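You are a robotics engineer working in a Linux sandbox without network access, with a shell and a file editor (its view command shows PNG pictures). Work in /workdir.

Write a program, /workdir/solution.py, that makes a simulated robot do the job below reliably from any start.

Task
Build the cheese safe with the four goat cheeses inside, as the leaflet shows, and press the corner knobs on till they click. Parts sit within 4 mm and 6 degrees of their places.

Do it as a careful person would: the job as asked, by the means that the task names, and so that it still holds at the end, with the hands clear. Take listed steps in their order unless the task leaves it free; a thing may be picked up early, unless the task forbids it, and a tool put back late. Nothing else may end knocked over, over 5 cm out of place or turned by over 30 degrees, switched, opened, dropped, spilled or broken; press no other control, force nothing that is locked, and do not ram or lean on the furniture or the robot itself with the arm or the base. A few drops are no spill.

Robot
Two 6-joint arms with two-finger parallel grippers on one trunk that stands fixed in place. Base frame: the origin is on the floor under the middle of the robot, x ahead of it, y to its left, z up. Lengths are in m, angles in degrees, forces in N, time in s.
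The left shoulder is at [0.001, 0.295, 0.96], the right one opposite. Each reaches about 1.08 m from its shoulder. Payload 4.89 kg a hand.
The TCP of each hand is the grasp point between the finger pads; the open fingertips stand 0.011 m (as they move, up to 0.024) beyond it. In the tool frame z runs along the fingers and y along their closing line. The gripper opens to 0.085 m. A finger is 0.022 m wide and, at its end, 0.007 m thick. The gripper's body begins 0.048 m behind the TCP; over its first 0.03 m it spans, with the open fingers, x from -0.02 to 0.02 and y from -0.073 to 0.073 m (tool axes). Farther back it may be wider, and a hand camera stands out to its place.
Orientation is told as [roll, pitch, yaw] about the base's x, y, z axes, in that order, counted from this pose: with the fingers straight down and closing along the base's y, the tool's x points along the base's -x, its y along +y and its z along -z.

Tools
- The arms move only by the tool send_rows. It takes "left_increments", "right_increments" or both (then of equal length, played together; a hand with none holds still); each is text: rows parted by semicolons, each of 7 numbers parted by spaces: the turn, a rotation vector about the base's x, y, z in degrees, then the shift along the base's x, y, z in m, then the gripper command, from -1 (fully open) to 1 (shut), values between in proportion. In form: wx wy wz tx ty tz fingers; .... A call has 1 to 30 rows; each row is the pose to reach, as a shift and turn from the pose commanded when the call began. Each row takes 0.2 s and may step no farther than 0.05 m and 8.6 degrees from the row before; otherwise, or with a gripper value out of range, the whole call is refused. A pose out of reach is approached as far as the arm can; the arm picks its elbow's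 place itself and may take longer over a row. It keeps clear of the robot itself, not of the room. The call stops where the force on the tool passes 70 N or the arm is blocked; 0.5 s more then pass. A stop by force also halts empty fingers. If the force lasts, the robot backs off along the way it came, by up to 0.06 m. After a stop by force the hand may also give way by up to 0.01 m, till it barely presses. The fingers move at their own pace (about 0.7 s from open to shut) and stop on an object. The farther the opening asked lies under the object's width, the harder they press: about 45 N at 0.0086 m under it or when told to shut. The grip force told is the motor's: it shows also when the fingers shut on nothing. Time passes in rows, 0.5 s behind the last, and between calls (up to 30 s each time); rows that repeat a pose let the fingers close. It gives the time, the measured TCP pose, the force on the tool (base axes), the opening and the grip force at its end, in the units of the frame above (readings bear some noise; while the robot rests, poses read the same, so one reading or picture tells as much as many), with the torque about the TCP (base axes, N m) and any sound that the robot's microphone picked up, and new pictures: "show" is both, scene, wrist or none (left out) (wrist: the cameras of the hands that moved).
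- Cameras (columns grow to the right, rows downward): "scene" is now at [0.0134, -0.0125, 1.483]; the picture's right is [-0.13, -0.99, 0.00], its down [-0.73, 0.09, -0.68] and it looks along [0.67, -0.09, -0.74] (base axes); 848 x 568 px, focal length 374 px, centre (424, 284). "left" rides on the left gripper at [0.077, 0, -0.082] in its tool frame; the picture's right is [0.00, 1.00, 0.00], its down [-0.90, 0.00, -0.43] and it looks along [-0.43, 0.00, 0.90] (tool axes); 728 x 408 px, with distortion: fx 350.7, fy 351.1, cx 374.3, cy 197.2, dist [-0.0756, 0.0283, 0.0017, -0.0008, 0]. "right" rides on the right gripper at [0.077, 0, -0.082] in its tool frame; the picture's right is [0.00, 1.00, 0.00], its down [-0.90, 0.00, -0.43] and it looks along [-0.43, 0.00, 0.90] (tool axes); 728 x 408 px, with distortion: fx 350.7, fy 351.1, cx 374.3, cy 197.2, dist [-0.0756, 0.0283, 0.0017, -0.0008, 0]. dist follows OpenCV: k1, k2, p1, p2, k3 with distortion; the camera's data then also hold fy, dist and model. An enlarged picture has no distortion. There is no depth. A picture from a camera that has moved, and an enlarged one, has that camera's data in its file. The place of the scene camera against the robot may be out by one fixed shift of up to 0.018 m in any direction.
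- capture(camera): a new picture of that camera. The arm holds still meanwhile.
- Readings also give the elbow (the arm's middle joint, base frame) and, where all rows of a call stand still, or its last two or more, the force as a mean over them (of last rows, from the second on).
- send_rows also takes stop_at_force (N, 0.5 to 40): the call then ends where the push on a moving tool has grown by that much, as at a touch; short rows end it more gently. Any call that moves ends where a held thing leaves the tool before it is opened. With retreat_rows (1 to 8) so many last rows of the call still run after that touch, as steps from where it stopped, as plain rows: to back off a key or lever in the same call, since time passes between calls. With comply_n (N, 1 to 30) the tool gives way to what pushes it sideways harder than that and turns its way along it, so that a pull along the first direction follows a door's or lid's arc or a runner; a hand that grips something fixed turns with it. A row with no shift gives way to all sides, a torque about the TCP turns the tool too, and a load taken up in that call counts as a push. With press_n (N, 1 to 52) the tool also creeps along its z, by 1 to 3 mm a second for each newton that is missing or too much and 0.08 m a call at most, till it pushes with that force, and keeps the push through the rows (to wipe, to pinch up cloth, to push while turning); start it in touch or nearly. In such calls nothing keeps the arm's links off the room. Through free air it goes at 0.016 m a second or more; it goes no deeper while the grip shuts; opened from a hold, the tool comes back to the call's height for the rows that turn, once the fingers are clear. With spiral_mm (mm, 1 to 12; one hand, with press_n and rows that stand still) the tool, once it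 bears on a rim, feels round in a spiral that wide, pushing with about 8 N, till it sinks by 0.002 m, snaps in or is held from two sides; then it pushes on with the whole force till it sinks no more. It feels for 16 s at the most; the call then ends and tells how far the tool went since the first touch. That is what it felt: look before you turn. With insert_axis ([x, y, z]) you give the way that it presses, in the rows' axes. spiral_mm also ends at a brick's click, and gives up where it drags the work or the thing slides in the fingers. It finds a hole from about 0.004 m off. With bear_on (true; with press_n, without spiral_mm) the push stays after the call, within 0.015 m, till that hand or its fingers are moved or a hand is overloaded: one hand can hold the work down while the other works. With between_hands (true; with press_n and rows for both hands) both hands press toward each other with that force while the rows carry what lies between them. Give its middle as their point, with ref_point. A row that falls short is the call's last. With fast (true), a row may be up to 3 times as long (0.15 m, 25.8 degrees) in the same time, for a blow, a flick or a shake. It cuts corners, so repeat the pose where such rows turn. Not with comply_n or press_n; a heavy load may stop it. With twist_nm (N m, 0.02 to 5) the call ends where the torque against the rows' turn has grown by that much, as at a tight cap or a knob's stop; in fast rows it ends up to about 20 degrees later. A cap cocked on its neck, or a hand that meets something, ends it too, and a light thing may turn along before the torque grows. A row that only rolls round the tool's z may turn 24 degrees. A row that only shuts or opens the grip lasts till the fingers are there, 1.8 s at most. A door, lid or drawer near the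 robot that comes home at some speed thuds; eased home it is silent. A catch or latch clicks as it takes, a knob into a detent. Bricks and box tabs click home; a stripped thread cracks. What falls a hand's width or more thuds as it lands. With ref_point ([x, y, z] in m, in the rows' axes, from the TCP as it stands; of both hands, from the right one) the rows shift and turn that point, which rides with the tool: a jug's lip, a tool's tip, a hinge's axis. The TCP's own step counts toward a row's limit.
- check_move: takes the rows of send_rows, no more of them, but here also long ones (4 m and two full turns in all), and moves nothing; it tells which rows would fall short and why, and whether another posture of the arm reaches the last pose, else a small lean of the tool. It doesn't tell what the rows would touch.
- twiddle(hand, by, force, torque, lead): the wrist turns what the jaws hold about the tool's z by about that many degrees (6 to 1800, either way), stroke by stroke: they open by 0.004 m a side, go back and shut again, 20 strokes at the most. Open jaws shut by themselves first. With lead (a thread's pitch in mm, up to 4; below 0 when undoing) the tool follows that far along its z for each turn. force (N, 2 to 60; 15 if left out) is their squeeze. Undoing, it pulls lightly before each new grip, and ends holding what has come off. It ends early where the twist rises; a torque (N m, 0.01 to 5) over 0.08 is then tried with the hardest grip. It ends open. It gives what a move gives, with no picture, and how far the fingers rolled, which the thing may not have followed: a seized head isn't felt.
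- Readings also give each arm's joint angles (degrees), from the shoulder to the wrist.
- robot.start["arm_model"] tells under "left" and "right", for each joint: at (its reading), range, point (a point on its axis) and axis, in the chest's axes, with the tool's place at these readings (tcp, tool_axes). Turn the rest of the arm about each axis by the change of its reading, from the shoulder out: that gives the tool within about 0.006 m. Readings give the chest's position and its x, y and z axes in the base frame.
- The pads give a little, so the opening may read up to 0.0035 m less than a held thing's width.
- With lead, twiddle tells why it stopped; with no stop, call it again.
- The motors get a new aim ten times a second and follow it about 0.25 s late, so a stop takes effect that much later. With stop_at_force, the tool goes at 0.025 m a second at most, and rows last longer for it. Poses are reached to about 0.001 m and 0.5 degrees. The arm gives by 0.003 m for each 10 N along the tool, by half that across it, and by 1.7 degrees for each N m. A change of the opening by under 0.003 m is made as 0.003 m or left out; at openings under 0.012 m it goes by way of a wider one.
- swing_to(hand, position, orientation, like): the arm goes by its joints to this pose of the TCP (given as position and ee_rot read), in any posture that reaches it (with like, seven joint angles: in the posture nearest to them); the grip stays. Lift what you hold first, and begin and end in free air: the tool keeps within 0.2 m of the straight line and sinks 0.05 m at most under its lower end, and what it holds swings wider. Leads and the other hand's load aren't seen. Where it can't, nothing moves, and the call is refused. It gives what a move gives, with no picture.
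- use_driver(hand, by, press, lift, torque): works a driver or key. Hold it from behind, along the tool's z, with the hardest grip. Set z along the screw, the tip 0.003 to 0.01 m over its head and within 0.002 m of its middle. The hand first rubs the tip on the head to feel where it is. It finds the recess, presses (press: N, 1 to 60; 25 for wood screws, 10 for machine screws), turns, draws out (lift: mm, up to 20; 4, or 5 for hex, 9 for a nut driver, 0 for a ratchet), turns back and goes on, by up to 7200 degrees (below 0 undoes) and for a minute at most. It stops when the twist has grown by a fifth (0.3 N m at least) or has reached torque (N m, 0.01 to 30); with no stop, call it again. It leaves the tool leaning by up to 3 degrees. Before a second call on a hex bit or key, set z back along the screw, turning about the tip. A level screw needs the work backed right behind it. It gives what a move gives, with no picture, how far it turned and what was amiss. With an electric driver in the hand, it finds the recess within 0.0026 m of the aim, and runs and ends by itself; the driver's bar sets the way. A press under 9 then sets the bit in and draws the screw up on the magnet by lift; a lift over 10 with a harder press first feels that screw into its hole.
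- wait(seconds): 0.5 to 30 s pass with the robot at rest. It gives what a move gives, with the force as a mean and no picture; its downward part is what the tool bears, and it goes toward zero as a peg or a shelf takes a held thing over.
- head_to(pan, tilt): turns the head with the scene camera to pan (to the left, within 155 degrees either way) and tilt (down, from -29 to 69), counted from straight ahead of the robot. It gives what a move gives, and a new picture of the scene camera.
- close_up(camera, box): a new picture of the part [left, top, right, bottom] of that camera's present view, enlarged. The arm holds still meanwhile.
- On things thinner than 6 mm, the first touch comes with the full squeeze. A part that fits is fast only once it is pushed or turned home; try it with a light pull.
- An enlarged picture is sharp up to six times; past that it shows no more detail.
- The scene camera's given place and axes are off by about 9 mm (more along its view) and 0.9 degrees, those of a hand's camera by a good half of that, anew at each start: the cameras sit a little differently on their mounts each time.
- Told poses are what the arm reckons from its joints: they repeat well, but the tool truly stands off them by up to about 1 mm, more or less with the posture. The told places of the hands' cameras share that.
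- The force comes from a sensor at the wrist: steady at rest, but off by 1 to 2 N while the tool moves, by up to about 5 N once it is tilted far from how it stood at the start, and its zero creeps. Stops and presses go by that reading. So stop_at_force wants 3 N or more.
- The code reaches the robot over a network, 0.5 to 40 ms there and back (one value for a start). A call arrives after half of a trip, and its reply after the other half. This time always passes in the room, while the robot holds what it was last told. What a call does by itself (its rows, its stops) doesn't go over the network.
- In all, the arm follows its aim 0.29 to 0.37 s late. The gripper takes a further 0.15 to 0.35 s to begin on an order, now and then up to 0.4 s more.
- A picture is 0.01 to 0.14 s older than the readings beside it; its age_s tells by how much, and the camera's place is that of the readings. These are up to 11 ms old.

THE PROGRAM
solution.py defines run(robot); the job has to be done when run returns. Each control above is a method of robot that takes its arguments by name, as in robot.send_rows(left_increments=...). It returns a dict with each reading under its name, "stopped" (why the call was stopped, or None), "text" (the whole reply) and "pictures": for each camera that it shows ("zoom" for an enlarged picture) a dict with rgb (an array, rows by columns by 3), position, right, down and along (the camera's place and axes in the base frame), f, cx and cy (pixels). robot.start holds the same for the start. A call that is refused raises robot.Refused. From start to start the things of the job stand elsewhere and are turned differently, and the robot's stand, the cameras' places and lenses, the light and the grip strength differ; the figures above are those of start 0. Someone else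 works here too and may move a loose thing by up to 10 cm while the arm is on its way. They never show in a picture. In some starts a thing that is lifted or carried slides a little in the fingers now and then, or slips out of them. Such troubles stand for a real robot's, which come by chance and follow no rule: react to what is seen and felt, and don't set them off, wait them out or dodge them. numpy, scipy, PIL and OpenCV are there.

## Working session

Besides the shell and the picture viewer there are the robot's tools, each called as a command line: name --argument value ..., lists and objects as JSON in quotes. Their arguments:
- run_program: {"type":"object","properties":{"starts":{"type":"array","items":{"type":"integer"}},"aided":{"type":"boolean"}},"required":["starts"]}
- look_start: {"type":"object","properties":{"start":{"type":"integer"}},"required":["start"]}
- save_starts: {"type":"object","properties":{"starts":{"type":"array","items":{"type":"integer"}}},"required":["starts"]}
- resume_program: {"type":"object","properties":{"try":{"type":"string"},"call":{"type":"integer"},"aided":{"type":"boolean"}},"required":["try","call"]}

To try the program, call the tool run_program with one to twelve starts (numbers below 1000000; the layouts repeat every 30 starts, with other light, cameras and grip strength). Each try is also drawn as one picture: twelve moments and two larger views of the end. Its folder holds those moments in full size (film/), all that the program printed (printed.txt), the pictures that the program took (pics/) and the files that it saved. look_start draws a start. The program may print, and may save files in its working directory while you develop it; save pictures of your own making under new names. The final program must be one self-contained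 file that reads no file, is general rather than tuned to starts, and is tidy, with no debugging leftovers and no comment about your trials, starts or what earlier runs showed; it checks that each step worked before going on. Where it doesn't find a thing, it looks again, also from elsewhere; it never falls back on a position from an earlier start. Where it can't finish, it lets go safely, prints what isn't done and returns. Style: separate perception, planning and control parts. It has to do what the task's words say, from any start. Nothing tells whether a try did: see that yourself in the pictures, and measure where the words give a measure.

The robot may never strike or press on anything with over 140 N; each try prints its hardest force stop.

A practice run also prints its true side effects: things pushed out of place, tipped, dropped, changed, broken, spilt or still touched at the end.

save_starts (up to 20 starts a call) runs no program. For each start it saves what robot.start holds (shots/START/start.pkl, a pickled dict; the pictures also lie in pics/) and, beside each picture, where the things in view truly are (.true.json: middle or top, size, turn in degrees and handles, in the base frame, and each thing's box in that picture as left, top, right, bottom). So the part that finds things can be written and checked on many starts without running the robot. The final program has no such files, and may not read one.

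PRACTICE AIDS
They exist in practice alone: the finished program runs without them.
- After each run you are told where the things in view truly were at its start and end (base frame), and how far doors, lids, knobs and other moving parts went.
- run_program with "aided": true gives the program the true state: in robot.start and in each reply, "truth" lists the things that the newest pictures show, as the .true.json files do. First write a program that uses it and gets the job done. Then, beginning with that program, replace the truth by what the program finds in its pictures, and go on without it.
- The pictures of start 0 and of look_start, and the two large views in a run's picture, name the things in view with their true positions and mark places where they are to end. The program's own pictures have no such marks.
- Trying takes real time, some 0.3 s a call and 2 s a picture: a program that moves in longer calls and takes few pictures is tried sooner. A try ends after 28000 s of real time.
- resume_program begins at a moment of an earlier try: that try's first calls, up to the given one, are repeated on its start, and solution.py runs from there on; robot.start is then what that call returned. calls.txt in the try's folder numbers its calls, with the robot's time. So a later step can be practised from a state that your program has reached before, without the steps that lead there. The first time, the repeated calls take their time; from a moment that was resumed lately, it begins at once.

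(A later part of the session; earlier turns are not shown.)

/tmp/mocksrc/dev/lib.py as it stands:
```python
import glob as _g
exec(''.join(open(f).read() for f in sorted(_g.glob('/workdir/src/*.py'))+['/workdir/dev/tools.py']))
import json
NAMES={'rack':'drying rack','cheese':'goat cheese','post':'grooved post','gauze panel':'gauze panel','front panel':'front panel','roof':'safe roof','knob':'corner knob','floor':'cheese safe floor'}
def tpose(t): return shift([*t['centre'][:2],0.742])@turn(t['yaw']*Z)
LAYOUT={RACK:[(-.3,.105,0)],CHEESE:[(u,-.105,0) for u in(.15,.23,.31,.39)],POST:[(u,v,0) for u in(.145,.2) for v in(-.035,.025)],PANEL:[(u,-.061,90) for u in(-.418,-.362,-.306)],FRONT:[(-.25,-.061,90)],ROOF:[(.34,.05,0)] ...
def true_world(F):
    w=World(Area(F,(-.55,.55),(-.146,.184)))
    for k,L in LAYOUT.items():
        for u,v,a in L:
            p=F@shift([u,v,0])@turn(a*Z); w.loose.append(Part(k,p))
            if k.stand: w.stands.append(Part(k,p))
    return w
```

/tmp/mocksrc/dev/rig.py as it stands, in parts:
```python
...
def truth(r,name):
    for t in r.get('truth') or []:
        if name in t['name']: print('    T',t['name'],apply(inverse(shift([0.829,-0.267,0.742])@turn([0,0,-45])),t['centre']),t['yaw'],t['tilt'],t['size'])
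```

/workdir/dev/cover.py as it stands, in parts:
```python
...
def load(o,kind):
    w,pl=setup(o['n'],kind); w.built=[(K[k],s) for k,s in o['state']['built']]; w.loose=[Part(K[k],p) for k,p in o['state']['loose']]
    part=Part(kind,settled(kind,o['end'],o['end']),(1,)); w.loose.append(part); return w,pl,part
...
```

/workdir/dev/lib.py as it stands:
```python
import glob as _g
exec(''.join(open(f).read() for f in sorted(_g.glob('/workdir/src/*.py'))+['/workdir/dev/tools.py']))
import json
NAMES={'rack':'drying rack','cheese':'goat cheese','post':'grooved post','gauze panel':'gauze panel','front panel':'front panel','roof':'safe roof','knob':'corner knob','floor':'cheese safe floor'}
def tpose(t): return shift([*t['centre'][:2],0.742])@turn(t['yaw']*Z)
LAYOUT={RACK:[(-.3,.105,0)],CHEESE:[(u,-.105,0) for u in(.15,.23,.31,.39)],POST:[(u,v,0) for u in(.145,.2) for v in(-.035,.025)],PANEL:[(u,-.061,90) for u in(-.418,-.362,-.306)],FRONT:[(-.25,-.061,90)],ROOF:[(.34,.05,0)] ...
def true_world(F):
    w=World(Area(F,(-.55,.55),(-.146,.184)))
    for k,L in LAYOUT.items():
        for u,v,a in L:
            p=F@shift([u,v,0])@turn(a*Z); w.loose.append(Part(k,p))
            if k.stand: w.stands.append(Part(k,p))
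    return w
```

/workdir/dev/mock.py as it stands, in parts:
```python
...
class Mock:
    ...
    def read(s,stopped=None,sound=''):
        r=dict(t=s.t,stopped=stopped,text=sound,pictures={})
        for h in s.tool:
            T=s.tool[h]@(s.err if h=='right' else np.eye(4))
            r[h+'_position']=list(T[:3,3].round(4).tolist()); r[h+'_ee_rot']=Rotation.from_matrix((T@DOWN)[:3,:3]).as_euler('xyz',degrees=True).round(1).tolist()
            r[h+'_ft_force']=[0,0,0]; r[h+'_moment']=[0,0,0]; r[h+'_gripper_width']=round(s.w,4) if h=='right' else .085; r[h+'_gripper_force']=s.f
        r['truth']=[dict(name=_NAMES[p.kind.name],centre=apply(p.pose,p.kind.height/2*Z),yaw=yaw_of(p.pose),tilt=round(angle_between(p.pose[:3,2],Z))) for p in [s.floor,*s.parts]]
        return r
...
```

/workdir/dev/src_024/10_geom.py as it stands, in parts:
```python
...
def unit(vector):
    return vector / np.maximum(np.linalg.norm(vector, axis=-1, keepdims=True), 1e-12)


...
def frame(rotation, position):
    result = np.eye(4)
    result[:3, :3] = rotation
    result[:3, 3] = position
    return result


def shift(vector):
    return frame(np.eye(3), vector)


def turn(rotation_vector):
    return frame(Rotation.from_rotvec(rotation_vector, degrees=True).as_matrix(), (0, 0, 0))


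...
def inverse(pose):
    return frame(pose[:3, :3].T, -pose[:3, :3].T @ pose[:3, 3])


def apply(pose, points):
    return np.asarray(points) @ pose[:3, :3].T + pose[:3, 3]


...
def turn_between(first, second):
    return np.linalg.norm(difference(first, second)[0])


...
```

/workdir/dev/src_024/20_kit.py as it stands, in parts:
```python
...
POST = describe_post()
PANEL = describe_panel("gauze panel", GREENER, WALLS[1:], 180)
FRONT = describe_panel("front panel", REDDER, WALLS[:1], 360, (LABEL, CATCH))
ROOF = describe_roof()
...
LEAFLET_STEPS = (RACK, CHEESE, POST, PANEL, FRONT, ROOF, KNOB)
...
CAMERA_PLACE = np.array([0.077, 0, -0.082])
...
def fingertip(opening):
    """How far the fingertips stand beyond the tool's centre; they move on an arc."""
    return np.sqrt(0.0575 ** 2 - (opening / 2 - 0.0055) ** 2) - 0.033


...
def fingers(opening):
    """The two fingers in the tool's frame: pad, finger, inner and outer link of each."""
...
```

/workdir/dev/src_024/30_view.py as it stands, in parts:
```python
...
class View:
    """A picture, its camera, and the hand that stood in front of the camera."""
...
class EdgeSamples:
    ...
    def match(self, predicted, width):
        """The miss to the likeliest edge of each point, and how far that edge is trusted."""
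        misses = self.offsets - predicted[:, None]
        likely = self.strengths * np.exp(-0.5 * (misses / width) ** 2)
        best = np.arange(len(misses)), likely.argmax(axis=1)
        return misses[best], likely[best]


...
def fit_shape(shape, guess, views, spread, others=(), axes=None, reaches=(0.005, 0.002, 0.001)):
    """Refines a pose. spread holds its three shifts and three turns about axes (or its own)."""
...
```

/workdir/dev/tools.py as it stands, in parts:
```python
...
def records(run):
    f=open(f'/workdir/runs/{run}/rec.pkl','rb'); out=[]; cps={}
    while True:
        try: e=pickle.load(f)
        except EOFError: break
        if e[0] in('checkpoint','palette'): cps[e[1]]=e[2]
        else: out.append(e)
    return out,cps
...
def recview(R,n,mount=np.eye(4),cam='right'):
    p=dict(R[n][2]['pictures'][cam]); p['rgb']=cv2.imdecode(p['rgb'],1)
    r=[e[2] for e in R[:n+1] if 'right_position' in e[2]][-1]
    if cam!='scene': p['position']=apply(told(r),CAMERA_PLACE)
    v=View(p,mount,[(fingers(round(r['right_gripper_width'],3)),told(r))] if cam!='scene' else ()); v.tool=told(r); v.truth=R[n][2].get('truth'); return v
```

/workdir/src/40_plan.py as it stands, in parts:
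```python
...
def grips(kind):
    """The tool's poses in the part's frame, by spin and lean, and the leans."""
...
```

View /tmp/f5.png

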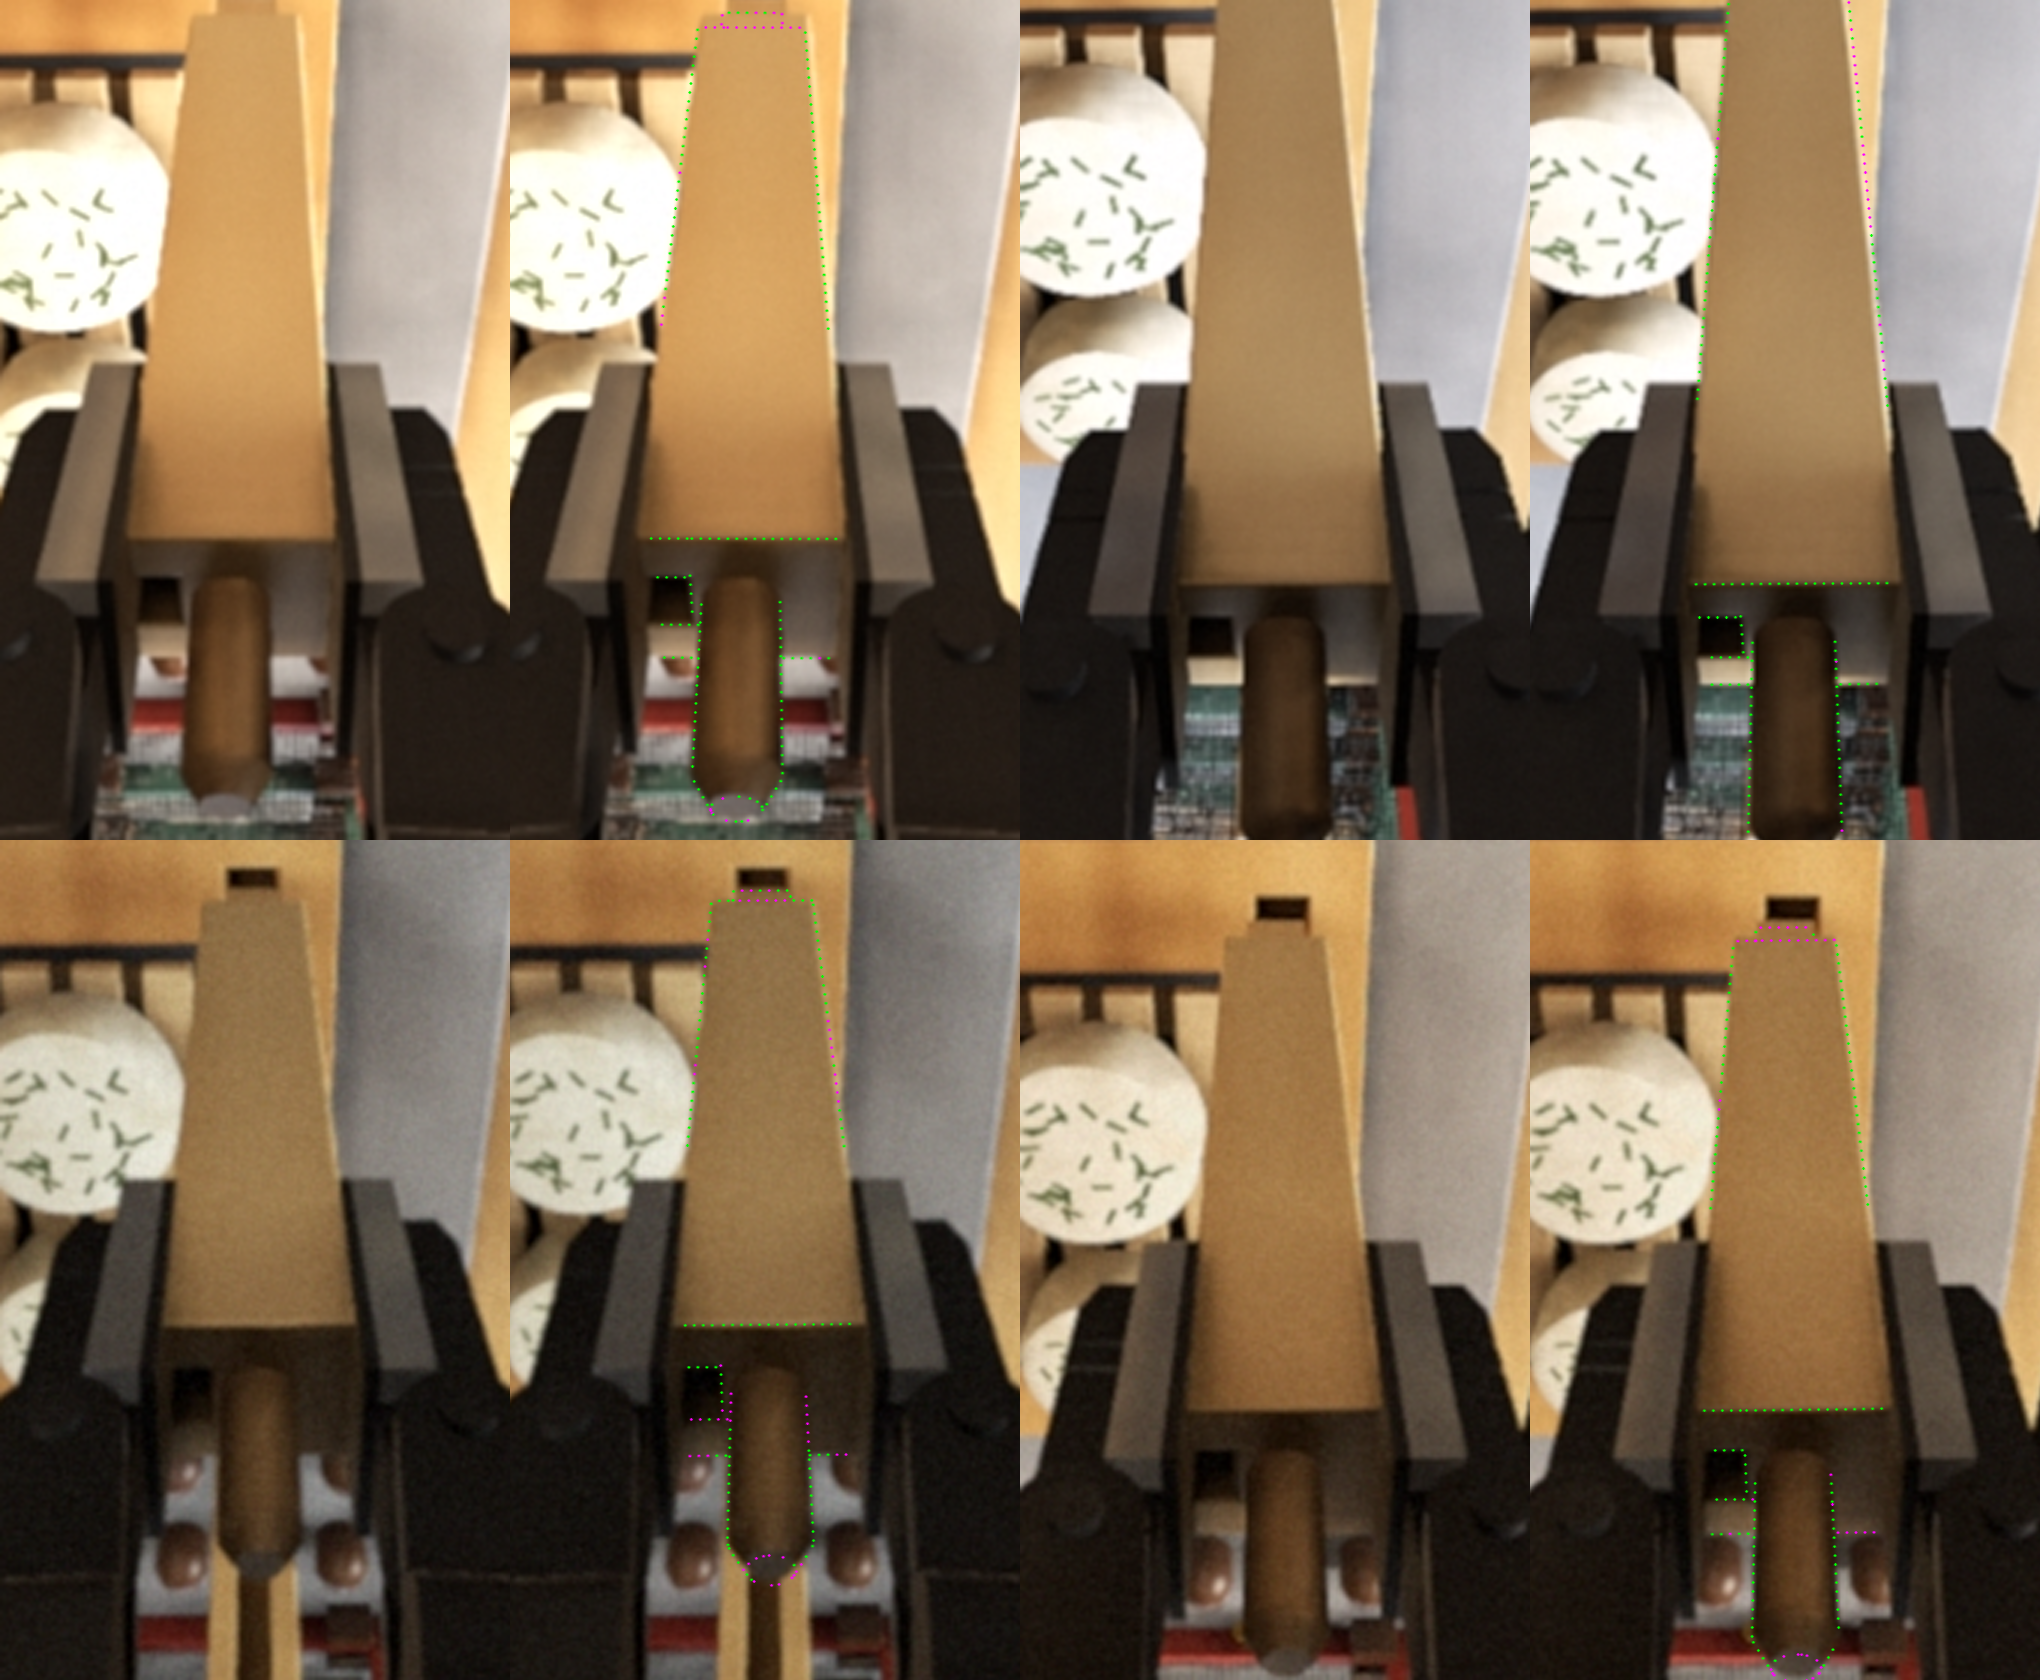

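```bash
cd /workdir; cat > /tmp/t6.py <<'EOF'
import glob,re,numpy as np
for f in sorted(glob.glob('/workdir/runs/0[12]*/log.txt')):
    run=f.split('/')[-2]
    if run[:3] not in('012','013','018','020','021','022','024'): continue
    n=0
    for l in open(f):
        m=re.match(r'\s+#(\d+)',l)
        if m: n=int(m[1])
        m=re.match(r' held (.*?) q (\S+)/(\d+) vs grip \((.*?) mm; (.*?)\) err\((.*?);',l)
        if m:
            v=np.array(m[4].split(),float); r=np.array(m[5].split(),float); e=np.array(m[6].split(),float)
            if np.linalg.norm(v)>2.3 or np.linalg.norm(r)>2: print(run,n,l.strip()[5:])
EOF
python /tmp/t6.py
```

```text
012_start322 62 cheese q 0.97/354 vs grip (-0.6 -0.5 -2.3 mm; -0.5 0.5 0.0) err(0.5 0.3 0.8; yaw -2.1 tilt 0)
012_start322 80 post q 0.90/590 vs grip (1.7 0.1 -3.6 mm; 0.1 -0.2 -0.1) err(1.1 -0.4 -0.1; yaw -0.1 tilt 1)
012_start322 144 roof q 0.97/1797 vs grip (-0.8 -0.9 -2.8 mm; 0.3 -0.3 1.6) err(-0.1 -0.6 0.3; yaw -0.3 tilt 1)
012_start323 99 post q 0.97/850 vs grip (0.1 -1.0 -4.7 mm; 0.6 0.0 0.0) err(0.1 -1.7 -0.9; yaw 0.3 tilt 0)
012_start324 22 rack q 0.89/5316 vs grip (-0.6 -0.4 -1.6 mm; -0.4 0.5 -2.1) err(0.3 0.5 0.2; yaw -0.3 tilt 1)
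012_start324 54 cheese q 0.97/321 vs grip (-0.2 0.1 -4.5 mm; -0.0 0.0 0.0) err(0.1 0.9 -0.5; yaw 1.2 tilt 0)
012_start325 60 cheese q 0.67/423 vs grip (-1.2 0.8 0.9 mm; 4.3 4.2 -0.0) err(-0.1 -0.1 2.4; yaw 15.1 tilt 25)
012_start325 74 cheese q 0.61/417 vs grip (-0.9 1.2 0.1 mm; 4.3 4.3 0.0) err(-0.7 0.2 -0.2; yaw 15.2 tilt 14)
012_start325 76 cheese q 0.76/420 vs grip (-0.8 0.7 -0.2 mm; 4.3 4.3 -0.0) err(-0.2 0.4 -0.5; yaw 15.1 tilt 13)
012_start325 122 cheese q 0.65/432 vs grip (-1.0 0.4 0.0 mm; 2.1 2.1 0.0) err(0.6 -0.2 1.8; yaw 11.9 tilt 19)
012_start325 132 cheese q 0.68/399 vs grip (-1.3 1.5 0.1 mm; 4.4 4.3 -0.0) err(0.1 0.2 -0.1; yaw 12.1 tilt 12)
012_start325 243 front panel q 0.96/965 vs grip (-0.1 0.5 -11.6 mm; 0.1 0.2 0.1) err(0.4 5.9 -0.1; yaw 0.1 tilt 0)
012_start325 254 roof q 0.96/1738 vs grip (-1.8 -4.8 -6.4 mm; 0.5 -1.2 1.4) err(-0.4 -0.7 -0.2; yaw 0.5 tilt 1)
012_start325 261 roof q 0.96/1709 vs grip (-0.6 -0.9 -2.6 mm; -0.3 0.4 0.9) err(-0.1 -0.2 0.1; yaw 0.2 tilt 1)
012_start325 298 knob q 0.89/132 vs grip (0.3 -0.0 -0.1 mm; 2.9 -0.0 -0.0) err(1.4 149.4 12.3; yaw 0.1 tilt 0)
012_start326 178 knob q 1.00/69 vs grip (-1.0 -4.2 0.1 mm; 0.0 0.0 -0.0) err(-0.8 -5.0 -5.0; yaw -1.7 tilt 1)
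012_start326 192 knob q 0.96/75 vs grip (-0.5 -2.1 0.9 mm; 0.0 -0.0 -0.0) err(0.4 146.4 -3.2; yaw -1.8 tilt 0)
012_start326 207 knob q 0.92/72 vs grip (2.1 -2.0 1.3 mm; -4.2 -4.2 -0.0) err(152.4 -1.2 -14.3; yaw -0.9 tilt 0)
012_start326 221 knob q 0.96/69 vs grip (1.0 -0.3 1.0 mm; 1.6 5.8 -0.0) err(153.1 148.7 6.1; yaw -0.8 tilt 0)
012_start327 22 rack q 0.86/4938 vs grip (0.1 0.2 -0.1 mm; 0.2 -0.3 2.4) err(0.5 0.4 0.2; yaw -0.5 tilt 0)
012_start328 71 post q 0.82/626 vs grip (2.6 1.0 -1.5 mm; 0.4 -0.0 -0.3) err(3.5 0.3 -0.6; yaw 0.5 tilt 0)
012_start328 107 post q 0.92/636 vs grip (-5.8 -0.3 -0.1 mm; -0.1 2.7 -0.1) err(3.5 0.5 -0.8; yaw 0.1 tilt 1)
012_start329 93 post q 0.92/583 vs grip (1.9 0.6 -3.8 mm; 0.1 0.4 -0.0) err(2.2 0.6 -2.5; yaw -0.1 tilt 1)
012_start330 157 knob q 1.00/60 vs grip (-1.3 -4.1 0.2 mm; 0.0 -0.0 0.0) err(270.1 30.4 154.9; yaw 0.1 tilt 0)
012_start330 172 knob q 1.00/63 vs grip (-0.4 -0.9 0.8 mm; 5.8 -1.6 -0.0) err(-0.6 -3.0 -2.6; yaw -2.0 tilt 1)
012_start330 187 knob q 0.96/72 vs grip (2.9 -3.1 0.2 mm; 0.0 -0.0 -0.0) err(3.1 -152.4 -2.4; yaw 0.0 tilt 0)
012_start330 205 knob q 1.00/60 vs grip (2.2 3.7 0.3 mm; -0.0 0.0 -0.0) err(154.0 5.2 -4.0; yaw -0.0 tilt 0)
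012_start332 68 cheese q 0.92/306 vs grip (-0.7 -1.0 0.7 mm; -2.1 1.2 0.0) err(0.1 0.8 1.0; yaw 0.5 tilt 0)
012_start332 170 knob q 1.00/60 vs grip (-2.0 -7.5 -5.1 mm; -0.0 0.0 0.0) err(-2.6 -8.5 -7.6; yaw -4.4 tilt 1)
012_start332 172 knob q 0.62/117 vs grip (0.8 3.1 0.5 mm; 0.1 -0.0 -0.0) err(-1.7 -5.1 -7.1; yaw -4.4 tilt 1)
012_start332 175 knob q 0.80/60 vs grip (-0.9 -3.8 -0.0 mm; 0.0 0.0 0.0) err(-2.5 -10.1 -9.5; yaw -1.5 tilt 42)
012_start332 178 knob q 0.54/123 vs grip (-1.2 -4.4 -4.9 mm; -0.0 0.0 -0.0) err(-3.8 -14.1 -14.6; yaw -1.5 tilt 42)
012_start332 211 knob q 0.78/120 vs grip (-1.3 -2.4 -4.8 mm; 0.0 -0.0 -0.0) err(1.8 4.0 -1.8; yaw 26.2 tilt 84)
012_start332 216 knob q 0.82/51 vs grip (6.8 11.7 0.3 mm; -0.0 0.0 -0.0) err(8.8 15.1 -15.9; yaw 28.7 tilt 82)
012_start332 231 knob q 0.56/108 vs grip (0.3 0.6 0.1 mm; 2.6 -1.5 -0.0) err(7.8 14.4 -16.3; yaw 28.8 tilt 82)
012_start332 258 knob q 0.79/57 vs grip (3.6 6.3 -0.3 mm; 0.0 -0.0 0.0) err(3.6 6.4 -10.3; yaw 37.8 tilt 121)
012_start332 261 knob q 0.53/108 vs grip (3.6 6.0 -5.3 mm; -0.0 0.0 -0.0) err(6.7 12.1 -15.5; yaw 37.3 tilt 122)
013_start334 81 cheese q 0.90/351 vs grip (-0.5 -1.0 0.9 mm; -2.1 1.2 -0.0) err(-0.7 0.3 0.2; yaw 0.1 tilt 0)
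013_start335 174 roof q 0.96/1691 vs grip (-0.6 -1.9 -2.1 mm; 0.4 -0.5 1.6) err(0.2 -0.6 0.0; yaw 0.4 tilt 0)
013_start335 246 knob q 0.61/132 vs grip (3.7 0.0 1.4 mm; 0.0 -6.0 0.0) err(153.7 1.8 6.1; yaw -0.3 tilt 0)
013_start337 71 post q 0.77/550 vs grip (0.8 3.5 -1.2 mm; 0.4 -0.3 0.2) err(0.6 3.0 0.3; yaw -0.2 tilt 0)
013_start338 32 cheese q 0.89/291 vs grip (-0.1 0.7 -0.3 mm; 2.9 0.8 -0.0) err(0.0 -0.1 -0.4; yaw 0.0 tilt 0)
013_start338 93 post q 0.38/738 vs grip (3.0 -0.3 -8.2 mm; -0.1 -0.5 -0.2) err(7.2 3.5 6.0; yaw 0.1 tilt 6)
013_start338 97 post q 0.66/714 vs grip (-3.9 -0.3 0.6 mm; -0.3 0.5 -0.2) err(1.8 -0.1 -1.6; yaw -0.1 tilt 5)
013_start338 109 post q 0.84/678 vs grip (-7.6 -0.1 0.6 mm; 0.0 3.2 -0.1) err(-1.5 0.1 -1.5; yaw 0.3 tilt 4)
013_start338 139 gauze panel q 0.85/782 vs grip (11.9 -0.4 -3.1 mm; -0.0 -5.8 0.0) err(2.5 -0.3 -1.4; yaw 0.2 tilt 4)
013_start341 32 cheese q 0.92/354 vs grip (0.1 0.5 -1.1 mm; 2.8 0.7 -0.0) err(0.1 1.1 -0.0; yaw 0.2 tilt 0)
013_start341 44 cheese q 0.88/435 vs grip (0.1 0.6 -0.9 mm; 2.8 0.7 -0.0) err(0.1 0.2 -0.2; yaw 0.2 tilt 0)
013_start341 84 post q 0.81/687 vs grip (-0.3 -0.1 -11.3 mm; -0.1 -0.6 -0.1) err(-0.3 0.4 -1.1; yaw -0.1 tilt 0)
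013_start342 66 cheese q 0.96/165 vs grip (1.0 1.3 -2.8 mm; 2.1 -2.1 -0.0) err(1.2 0.4 -0.7; yaw -2.8 tilt 0)
013_start342 68 cheese q 0.98/288 vs grip (-0.8 -0.8 0.3 mm; -2.1 2.1 0.0) err(0.3 0.5 -0.6; yaw -2.9 tilt 3)
013_start342 88 post q 0.86/720 vs grip (0.8 -0.5 -2.9 mm; -0.1 -0.9 -0.0) err(-1.3 -0.9 -0.4; yaw -0.4 tilt 1)
013_start342 99 post q 0.92/867 vs grip (10.6 0.5 0.1 mm; 0.3 -4.9 0.2) err(-0.9 -0.1 0.5; yaw -0.5 tilt 4)
013_start344 62 cheese q 0.92/333 vs grip (-0.6 -0.9 -0.1 mm; -2.4 1.3 0.0) err(1.3 -0.3 -0.6; yaw -0.4 tilt 0)
013_start344 91 post q 0.87/753 vs grip (0.5 -0.5 -2.7 mm; -0.2 -0.9 -0.1) err(-0.9 1.3 -3.2; yaw -0.5 tilt 0)
018_start346 181 cheese q 0.95/330 vs grip (-0.7 -0.7 0.6 mm; -2.2 1.3 -0.0) err(-1.1 0.3 0.1; yaw 0.3 tilt 0)
018_start347 62 cheese q 0.93/321 vs grip (-0.7 -1.0 0.7 mm; -2.1 1.2 -0.0) err(0.5 0.1 0.2; yaw -0.6 tilt 0)
020_start348 150 post q 0.76/492 vs grip (-0.1 9.2 0.5 mm; 3.3 -0.2 0.1) err(-0.4 0.4 -0.0; yaw 0.3 tilt 4)
020_start349 80 cheese q 0.98/282 vs grip (-0.1 0.5 -11.9 mm; -0.0 -0.0 0.0) err(0.8 0.7 1.7; yaw 44.2 tilt 0)
020_start349 221 gauze panel q 0.77/399 vs grip (-4.5 0.0 -6.7 mm; -0.0 2.9 -0.3) err(-8.4 0.8 -4.2; yaw 0.9 tilt 167)
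020_start349 319 front panel q 0.93/848 vs grip (-0.1 -0.2 -4.4 mm; -0.1 -0.4 -0.1) err(-0.3 5.8 2.7; yaw -0.1 tilt 1)
020_start349 497 knob q 1.00/123 vs grip (1.1 0.3 -0.1 mm; 1.6 -5.8 0.0) err(232.5 -163.9 163.2; yaw 45.0 tilt 0)
020_start350 149 post q 0.86/543 vs grip (-0.2 7.4 0.1 mm; 2.7 0.1 0.0) err(0.4 2.3 0.0; yaw -0.4 tilt 2)
021_start352 71 post q 0.88/584 vs grip (-0.1 3.5 -1.1 mm; 0.3 0.2 -0.0) err(0.1 3.4 -0.5; yaw 0.1 tilt 1)
021_start352 145 post q 0.82/521 vs grip (0.3 0.9 -3.9 mm; -1.2 0.1 -0.1) err(0.7 2.6 -2.7; yaw 0.1 tilt 0)
021_start352 187 post q 0.93/1240 vs grip (0.3 2.7 -12.2 mm; 2.4 -0.3 0.1) err(0.0 -0.4 8.5; yaw 145.2 tilt 78)
021_start354 67 cheese q 0.91/363 vs grip (-1.1 -1.1 -2.7 mm; -0.4 0.4 0.0) err(0.2 -0.4 0.1; yaw -7.9 tilt 1)
021_start354 98 post q 0.93/411 vs grip (-0.1 0.8 -3.9 mm; -0.2 0.1 -0.0) err(-0.3 1.1 -3.1; yaw 0.2 tilt 0)
021_start355 121 post q 0.89/399 vs grip (-0.0 4.2 -0.2 mm; 0.1 -0.0 0.0) err(-0.3 -0.0 -0.2; yaw -118.4 tilt 73)
022_start356 214 gauze panel q 0.90/508 vs grip (8.0 -0.1 -5.4 mm; 0.0 -6.0 -0.2) err(1.2 -0.3 0.5; yaw 179.8 tilt 163)
022_start356 406 knob q 1.00/114 vs grip (0.7 -0.5 -0.1 mm; -1.6 -5.8 -0.0) err(231.5 -174.8 153.3; yaw 45.3 tilt 0)
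022_start358 109 post q 0.98/729 vs grip (0.2 -4.7 -3.6 mm; -2.6 -0.1 -0.0) err(0.7 0.5 1.6; yaw 0.0 tilt 42)
022_start358 158 post q 0.94/933 vs grip (0.3 4.6 -2.9 mm; 2.6 0.0 0.1) err(1.1 -0.8 0.3; yaw -0.1 tilt 1)
022_start358 307 gauze panel q 0.91/1474 vs grip (6.1 0.5 -6.1 mm; 0.1 -5.7 -0.3) err(1.3 -0.9 -0.3; yaw -179.9 tilt 25)
022_start358 372 gauze panel q 0.88/1277 vs grip (0.6 1.2 -7.4 mm; 0.5 0.1 -0.1) err(1.2 1.2 -9.4; yaw -179.3 tilt 160)
022_start359 143 post q 0.70/507 vs grip (0.3 2.8 -1.4 mm; 0.2 -0.1 0.1) err(0.5 3.5 -0.3; yaw -0.2 tilt 0)
022_start359 220 post q 0.82/577 vs grip (0.4 8.5 0.5 mm; 3.3 -0.1 0.0) err(0.4 0.5 1.2; yaw -0.3 tilt 2)
022_start359 282 post q 0.85/753 vs grip (-2.0 0.2 -4.1 mm; 0.1 -0.7 -0.0) err(-2.2 0.6 -1.6; yaw 1.0 tilt 0)
024_start360 170 post q 0.87/806 vs grip (-1.2 0.3 -3.2 mm; 0.2 -1.1 0.1) err(-3.1 -0.2 -1.9; yaw -0.6 tilt 0)
024_start360 279 gauze panel q 0.93/742 vs grip (0.4 -0.2 -11.5 mm; 0.1 -0.2 0.2) err(-0.1 -0.0 -0.2; yaw 0.1 tilt 1)
024_start360 285 gauze panel q 0.95/678 vs grip (-12.0 0.0 1.2 mm; 0.0 6.0 -0.0) err(-0.5 -0.8 0.2; yaw 0.1 tilt 6)
024_start360 337 gauze panel q 1.00/633 vs grip (6.4 -0.2 -2.6 mm; -0.1 1.3 -0.0) err(-1.2 -0.7 4.0; yaw 179.7 tilt 24)
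024_start360 513 gauze panel q 0.82/829 vs grip (11.7 0.2 1.5 mm; 0.1 -6.5 0.0) err(-0.6 0.4 0.7; yaw 179.9 tilt 7)
024_start360 519 gauze panel q 0.23/760 vs grip (-8.4 -0.6 0.3 mm; -0.1 0.0 -0.5) err(-28.0 -0.9 -9.7; yaw 179.4 tilt 27)
024_start360 521 gauze panel q 0.24/756 vs grip (-8.6 -0.4 0.4 mm; -0.1 0.1 -0.6) err(-28.0 -1.2 -10.4; yaw 179.9 tilt 27)
024_start360 543 gauze panel q 0.90/824 vs grip (-11.5 0.1 0.7 mm; 0.0 6.2 0.0) err(0.3 0.5 -0.9; yaw -0.1 tilt 6)
024_start360 684 gauze panel q 0.87/818 vs grip (-11.8 -0.1 1.2 mm; -0.0 6.2 -0.0) err(0.5 0.2 -3.5; yaw 179.6 tilt 5)
024_start360 692 gauze panel q 0.73/883 vs grip (-11.0 -0.1 1.9 mm; -0.0 6.3 -0.0) err(1.4 0.4 -4.1; yaw -179.9 tilt 5)
024_start360 700 gauze panel q 0.56/866 vs grip (-13.7 -0.0 1.4 mm; -0.2 6.4 0.1) err(0.0 0.1 -7.2; yaw 179.7 tilt 5)
024_start360 864 front panel q 0.94/855 vs grip (0.3 -0.1 -4.1 mm; 0.1 -0.1 0.2) err(-0.1 5.2 0.9; yaw -0.2 tilt 0)
024_start360 978 knob q 0.93/123 vs grip (2.6 0.2 -1.3 mm; 0.0 -0.0 -0.0) err(69.1 -29.4 178.8; yaw 44.5 tilt 0)
024_start361 59 cheese q 0.95/264 vs grip (0.2 0.4 -6.4 mm; 0.3 -0.1 -0.0) err(0.3 0.3 -1.1; yaw -3.8 tilt 0)
024_start361 205 post q 0.84/708 vs grip (0.3 -2.5 -3.8 mm; 0.5 0.1 0.1) err(-0.3 -3.3 -3.7; yaw 0.1 tilt 0)
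024_start361 246 gauze panel q 0.96/742 vs grip (0.2 -0.2 -7.1 mm; -0.0 -0.2 -0.1) err(0.2 -0.2 0.0; yaw -0.2 tilt 1)
024_start361 285 front panel q 0.94/542 vs grip (1.5 0.2 -11.1 mm; 0.0 -2.8 0.0) err(0.2 5.4 -14.7; yaw -179.8 tilt 172)
024_start363 160 post q 0.88/1085 vs grip (0.4 2.7 -2.0 mm; 0.5 -0.1 -0.4) err(0.2 1.5 1.4; yaw 0.5 tilt 47)
```

```bash
cd /workdir; cat > dev/heldset.py <<'EOF'
"""Collects first looks at held parts of the normal path: prior grip, view, truth."""
exec(open('/workdir/dev/data.py').read())
K={k.name:k for k in LEAFLET_STEPS}; out=[]
for f in sorted(glob.glob('/workdir/runs/0[12]*/log.txt')):
    run=f.split('/')[-2]
    if run[:3] not in('012','013','018','020','021','022','024'): continue
    R,c=records(run); n=0; fresh=False
    for l in open(f):
        m=re.match(r'\s+#(\d+)',l)
        if m: n=int(m[1])
        if l.startswith(' loose'): fresh=True
        if l.startswith((' fallen','DROPPED')): fresh=False
        m=re.match(r' held (.*?) q (\S+)/(\d+) vs grip \((.*?) mm; (.*?)\) err\((.*?); yaw (\S+)',l)
        if m and fresh:
            fresh=False; k=K[m[1]]
            if k not in (POST,PANEL,FRONT,ROOF): continue
            vs=np.array(m[4].split(),float)/1000; r=np.array(m[5].split(),float); e=np.array(m[6].split(),float)/1000
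            st=c[max(x for x in c if 0<=x<n)]; v=recview(R,n,st['mount'])
            ts=[t for t in v.truth or [] if t['name']==NAMES[k.name]]
            if not ts or np.linalg.norm(e)>.02: continue
            t=min(ts,key=lambda t:np.linalg.norm(np.array(t['centre'])-v.tool[:3,3]+.04*Z))
            G=grips(k)[0].reshape(-1,4,4); P=v.tool@np.linalg.inv(G); want=turn((t['yaw']+float(m[7]))*Z)
            prior=min(P,key=lambda p:turn_between(p,want)).copy()
            Rf=prior[:3,:3]@turn(r)[:3,:3]; centre=np.array(t['centre'])+Rf@e; foot=centre-Rf@(k.height/2*Z)
            prior[:3,3]=foot-prior[:3,:3]@vs
            if k is FRONT: t={**t,'centre':np.array(t['centre'])+prior[:3,1]*.005}
            out.append(dict(run=run,n=n,kind=k.name,prior=prior,truth=t,pic=R[n][2]['pictures']['right'],mount=st['mount'],tool=v.tool,width=round([e[2] for e in R[:n+1] if 'right_position' in e[2]][-1]['right_gripper_width'],3),old=e))
print(collections.Counter(o['kind'] for o in out)); pickle.dump(out,open('/tmp/heldset.pkl','wb'))
EOF
export OMP_NUM_THREADS=1 OPENBLAS_NUM_THREADS=1; python dev/heldset.py
cat > /tmp/t7.py <<'EOF'
exec(open('/workdir/dev/data.py').read())
K={k.name:k for k in LEAFLET_STEPS}; D=pickle.load(open('/tmp/heldset.pkl','rb')); res={}
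for i,o in enumerate(D):
    if i%2!=int(sys.argv[1]): continue
    kind=K[o['kind']]; tool=o['tool']; p=dict(o['pic']); p['rgb']=cv2.imdecode(p['rgb'],1); p['position']=apply(tool,CAMERA_PLACE); views=[View(p,o['mount'],[(fingers(o['width']),tool)])]
    guess=o['prior']; upward=guess[:3,2]; closing=unit(np.cross(upward,np.cross(tool[:3,1],upward)))
    pads=frame(np.column_stack([np.cross(closing,upward),closing,upward]),apply(tool,(fingertip(kind.hold.width)-kind.hold.depth)*Z))
    res[i]={'pads':pads}
    for name,sp in (('a',(0.0012,0.0005,0.0008,0.25,0.6,.5)),('b',(0.0006,0.0005,0.0006,0.25,0.5,.5))):
        def fitted(along,down,swing):
            slid=pads@shift((along,0,-down))@turn(swing*Y)@inverse(pads)
            f=fit_shape(kind.shape,slid@guess,views,sp,(),axes=slid@pads,reaches=(0.003,0.0015,0.001,0.0006)); return (along,down,swing),f.pose,f.quality,f.length
        fs=[fitted(0,0,0)]
        if fs[0][2]<=.87: fs+=[fitted(*s) for s in [*itertools.product((0,),(0,0.004,0.008,0.012),(-6,-3,0,3,6)),*itertools.product((-0.013,-0.008,-0.004,0.004,0.008,0.013),(0,0.005),(0,))]]
        res[i][name]=fs
pickle.dump(res,open(f'/tmp/heldres{sys.argv[1]}.pkl','wb'))
EOF
time (python /tmp/t7.py 0 & python /tmp/t7.py 1; wait)
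```

```text
Counter({'post': 131, 'gauze panel': 77, 'roof': 26, 'front panel': 22})
real	1m5.053s
user	2m3.106s
sys	0m1.079s
```

```bash
cd /workdir; cat > /tmp/t8.py <<'EOF'
exec(open('/workdir/dev/data.py').read())
K={k.name:k for k in LEAFLET_STEPS}; D=pickle.load(open('/tmp/heldset.pkl','rb')); res={}
for j in (0,1): res.update(pickle.load(open(f'/tmp/heldres{j}.pkl','rb')))
def err(o,pose):
    k=K[o['kind']]; P=res[o['i']]['pads']; return 1000*P[:3,:3].T@(apply(pose,k.height/2*Z)-o['truth']['centre'])
def pick(o,name,w,cap,gain):
    fs=res[o['i']][name]; P=res[o['i']]['pads']
    def merit(f): return f[2]-min(w*abs(apply(inverse(P)@f[1]@inverse(o['prior']),P[:3,3])[0]),cap)
    b=max(fs,key=merit); return (b if merit(b)>merit(fs[0])+gain else fs[0])
for i,o in enumerate(D): o['i']=i
for kind in ('post','gauze panel','front panel','roof'):
    O=[o for o in D if o['kind']==kind]; print(kind)
    def stat(name,E): E=np.abs(E); print('  %-24s'%name,'median',np.median(E,0).round(2),'rms',np.sqrt((E**2).mean(0)).round(2),'x>2:',(E[:,0]>2).sum(),'z>2:',(E[:,2]>2).sum())
    stat('prior',[err(o,o['prior']) for o in O])
    for v in (('a',0,0,.06),('a',40,.12,.06),('b',0,0,.06),('b',40,.12,.06),('b',40,.15,.1),('b',0,0,.12),('b',0,0,.16)): stat(str(v),[err(o,pick(o,*v)[1]) for o in O])
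print()
for o in D:
    f=pick(o,'b',40,.12,.06); f0=res[o['i']]['b'][0]; e=err(o,f[1])
    if f is not f0 or np.abs(e).max()>2.2 or np.abs(err(o,o['prior'])).max()>2.5: print(o['run'],o['n'],o['kind'],'prior',err(o,o['prior']).round(1),'firm %.2f'%f0[2],err(o,f0[1]).round(1),'|',f[0],'%.2f'%f[2],e.round(1),'tilt',o['truth']['tilt'])
EOF
python /tmp/t8.py
```

```text
post
  prior                    median [0.62 0.33 0.61] rms [1.06 0.51 1.4 ] x>2: 6 z>2: 7
  ('a', 0, 0, 0.06)        median [0.69 0.39 0.61] rms [1.21 0.57 0.95] x>2: 11 z>2: 5
  ('a', 40, 0.12, 0.06)    median [0.66 0.4  0.64] rms [0.98 0.57 0.88] x>2: 5 z>2: 2
  ('b', 0, 0, 0.06)        median [0.64 0.38 0.67] rms [1.18 0.57 1.11] x>2: 10 z>2: 6
  ('b', 40, 0.12, 0.06)    median [0.6  0.39 0.65] rms [0.86 0.57 0.99] x>2: 3 z>2: 4
  ('b', 40, 0.15, 0.1)     median [0.6  0.39 0.67] rms [0.9  0.57 1.01] x>2: 4 z>2: 5
  ('b', 0, 0, 0.12)        median [0.6  0.39 0.66] rms [1.03 0.57 0.98] x>2: 7 z>2: 4
  ('b', 0, 0, 0.16)        median [0.58 0.38 0.69] rms [0.9  0.57 1.01] x>2: 5 z>2: 5
gauze panel
  prior                    median [0.4 0.5 0.7] rms [0.76 0.59 1.85] x>2: 1 z>2: 4
  ('a', 0, 0, 0.06)        median [0.43 0.41 0.5 ] rms [0.72 0.65 1.15] x>2: 2 z>2: 3
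  ('a', 40, 0.12, 0.06)    median [0.43 0.41 0.5 ] rms [0.54 0.65 1.12] x>2: 0 z>2: 2
  ('b', 0, 0, 0.06)        median [0.44 0.4  0.52] rms [0.98 0.65 0.81] x>2: 3 z>2: 2
  ('b', 40, 0.12, 0.06)    median [0.44 0.4  0.52] rms [0.91 0.65 0.76] x>2: 2 z>2: 1
  ('b', 40, 0.15, 0.1)     median [0.42 0.4  0.52] rms [0.63 0.65 0.94] x>2: 1 z>2: 1
  ('b', 0, 0, 0.12)        median [0.42 0.4  0.52] rms [0.63 0.65 0.94] x>2: 1 z>2: 1
  ('b', 0, 0, 0.16)        median [0.42 0.4  0.53] rms [0.63 0.65 1.19] x>2: 1 z>2: 2
front panel
  prior                    median [0.8 0.4 0.5] rms [0.93 0.48 2.67] x>2: 0 z>2: 2
  ('a', 0, 0, 0.06)        median [0.75 0.41 0.29] rms [0.71 0.52 0.95] x>2: 0 z>2: 1
  ('a', 40, 0.12, 0.06)    median [0.75 0.41 0.29] rms [0.71 0.52 0.95] x>2: 0 z>2: 1
  ('b', 0, 0, 0.06)        median [0.75 0.41 0.34] rms [0.78 0.51 0.51] x>2: 0 z>2: 0
  ('b', 40, 0.12, 0.06)    median [0.75 0.41 0.34] rms [0.78 0.51 0.51] x>2: 0 z>2: 0
  ('b', 40, 0.15, 0.1)     median [0.75 0.41 0.34] rms [0.77 0.51 0.97] x>2: 0 z>2: 1
  ('b', 0, 0, 0.12)        median [0.75 0.41 0.34] rms [0.77 0.51 0.97] x>2: 0 z>2: 1
  ('b', 0, 0, 0.16)        median [0.75 0.41 0.34] rms [0.77 0.51 0.97] x>2: 0 z>2: 1
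roof
  prior                    median [0.67 0.49 0.7 ] rms [1.22 0.49 1.58] x>2: 1 z>2: 3
  ('a', 0, 0, 0.06)        median [0.46 0.4  0.58] rms [0.65 0.49 0.62] x>2: 0 z>2: 0
  ('a', 40, 0.12, 0.06)    median [0.46 0.4  0.58] rms [0.65 0.49 0.62] x>2: 0 z>2: 0
  ('b', 0, 0, 0.06)        median [0.46 0.4  0.59] rms [0.65 0.49 0.63] x>2: 0 z>2: 0
  ('b', 40, 0.12, 0.06)    median [0.46 0.4  0.59] rms [0.65 0.49 0.63] x>2: 0 z>2: 0
  ('b', 40, 0.15, 0.1)     median [0.46 0.4  0.59] rms [0.65 0.49 0.63] x>2: 0 z>2: 0
  ('b', 0, 0, 0.12)        median [0.46 0.4  0.59] rms [0.65 0.49 0.63] x>2: 0 z>2: 0
  ('b', 0, 0, 0.16)        median [0.46 0.4  0.59] rms [0.65 0.49 0.63] x>2: 0 z>2: 0

012_start322 80 post prior [-0.3 -0.4  3.5] firm 0.76 [-0.5 -0.4  2.4] | (0, 0.004, 0) 0.91 [ 0.8 -0.4  0.1] tilt 1
012_start322 144 roof prior [-0.8  0.5  3.1] firm 0.96 [0.6 0.2 0.5] | (0, 0, 0) 0.96 [0.6 0.2 0.5] tilt 1
012_start323 99 post prior [-0.1 -0.   3.8] firm 0.81 [-0.6  0.1  2.5] | (0, 0.004, 0) 0.91 [0.6 0.1 0.3] tilt 0
012_start323 108 gauze panel prior [-0.3  0.4  6.1] firm 0.85 [-0.1  0.8  5.5] | (0, 0.004, -6) 0.97 [5.8 0.8 2.7] tilt 0
012_start325 243 front panel prior [ 0.3  0.5 11.5] firm 0.52 [-0.1  1.6 11.3] | (0, 0.012, 0) 0.97 [ 0.5  0.9 -0.2] tilt 0
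012_start325 254 roof prior [-4.6 -0.5  6.2] firm 0.29 [-4.9 -0.4  5.7] | (0.004, 0.005, 0) 0.99 [ 0.8  0.  -0. ] tilt 1
012_start332 143 front panel prior [0.1 0.4 4.3] firm 0.86 [0.  0.4 4. ] | (0, 0.004, 0) 0.96 [0.5 0.4 0.8] tilt 0
013_start335 174 roof prior [-1.7  0.1  2.1] firm 0.49 [0.2 0.7 2. ] | (0.004, 0.005, 0) 0.98 [ 0.4  0.6 -0.2] tilt 0
013_start338 139 gauze panel prior [-3.4  0.1  2.3] firm 0.61 [-3.  -0.2  2.1] | (0, 0.004, -6) 0.85 [ 2.6 -0.3 -1.1] tilt 4
013_start341 84 post prior [-0.8 -0.4 10.2] firm 0.54 [-0.6 -0.4  9.9] | (0, 0.008, 0) 0.73 [-1.1 -0.4  1.7] tilt 0
013_start342 99 post prior [4.8 0.2 0.6] firm 0.71 [5.1 0.5 1. ] | (0, 0, 6) 0.92 [0.9 0.1 0.5] tilt 4
013_start344 91 post prior [ 0.1 -1.5 -0.5] firm 0.72 [-0.4 -1.3 -1. ] | (0, 0.004, 0) 0.83 [ 0.7 -1.3 -3.2] tilt 0
020_start348 150 post prior [-4.3  0.  -0.3] firm 0.55 [-3.3  0.3  0.3] | (0, 0, -3) 0.62 [-1.6  0.4  0.2] tilt 4
020_start349 173 post prior [ 0.3 -0.5  3.3] firm 0.82 [ 0.  -0.8  2.8] | (0, 0, 0) 0.82 [ 0.  -0.8  2.8] tilt 0
020_start350 149 post prior [-1.4 -0.5  0.1] firm 0.70 [-0.3 -0.6  0. ] | (0, 0, -3) 0.86 [ 1.6 -0.4  0.4] tilt 2
021_start354 191 post prior [ 1.6 -0.3  0.7] firm 0.89 [ 2.3 -0.6  1. ] | (0, 0, 0) 0.89 [ 2.3 -0.6  1. ] tilt 1
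021_start355 197 post prior [ 0.2 -0.5  1.9] firm 0.77 [ 0.3 -0.2  2.2] | (0, 0, 0) 0.77 [ 0.3 -0.2  2.2] tilt 0
022_start358 158 post prior [1.8 0.8 3.2] firm 0.84 [1.1 1.1 2.7] | (0, 0.004, 3) 0.94 [0.7 1.1 0.4] tilt 1
022_start359 220 post prior [-3.6 -0.1  0.9] firm 0.36 [-3.3 -0.6  0.7] | (0.004, 0, 0) 0.69 [ 0.4 -0.4  1.3] tilt 2
024_start360 279 gauze panel prior [ 0.3 -0.3 11.3] firm 0.45 [ 0.1 -0.3 11.3] | (0, 0.012, 0) 0.90 [ 0.3  0.  -0.4] tilt 1
024_start361 246 gauze panel prior [ 0.2 -0.   7.1] firm 0.80 [-0.3 -0.2  6.4] | (0, 0.008, 0) 0.95 [ 0.3 -0.1 -0.2] tilt 1
```

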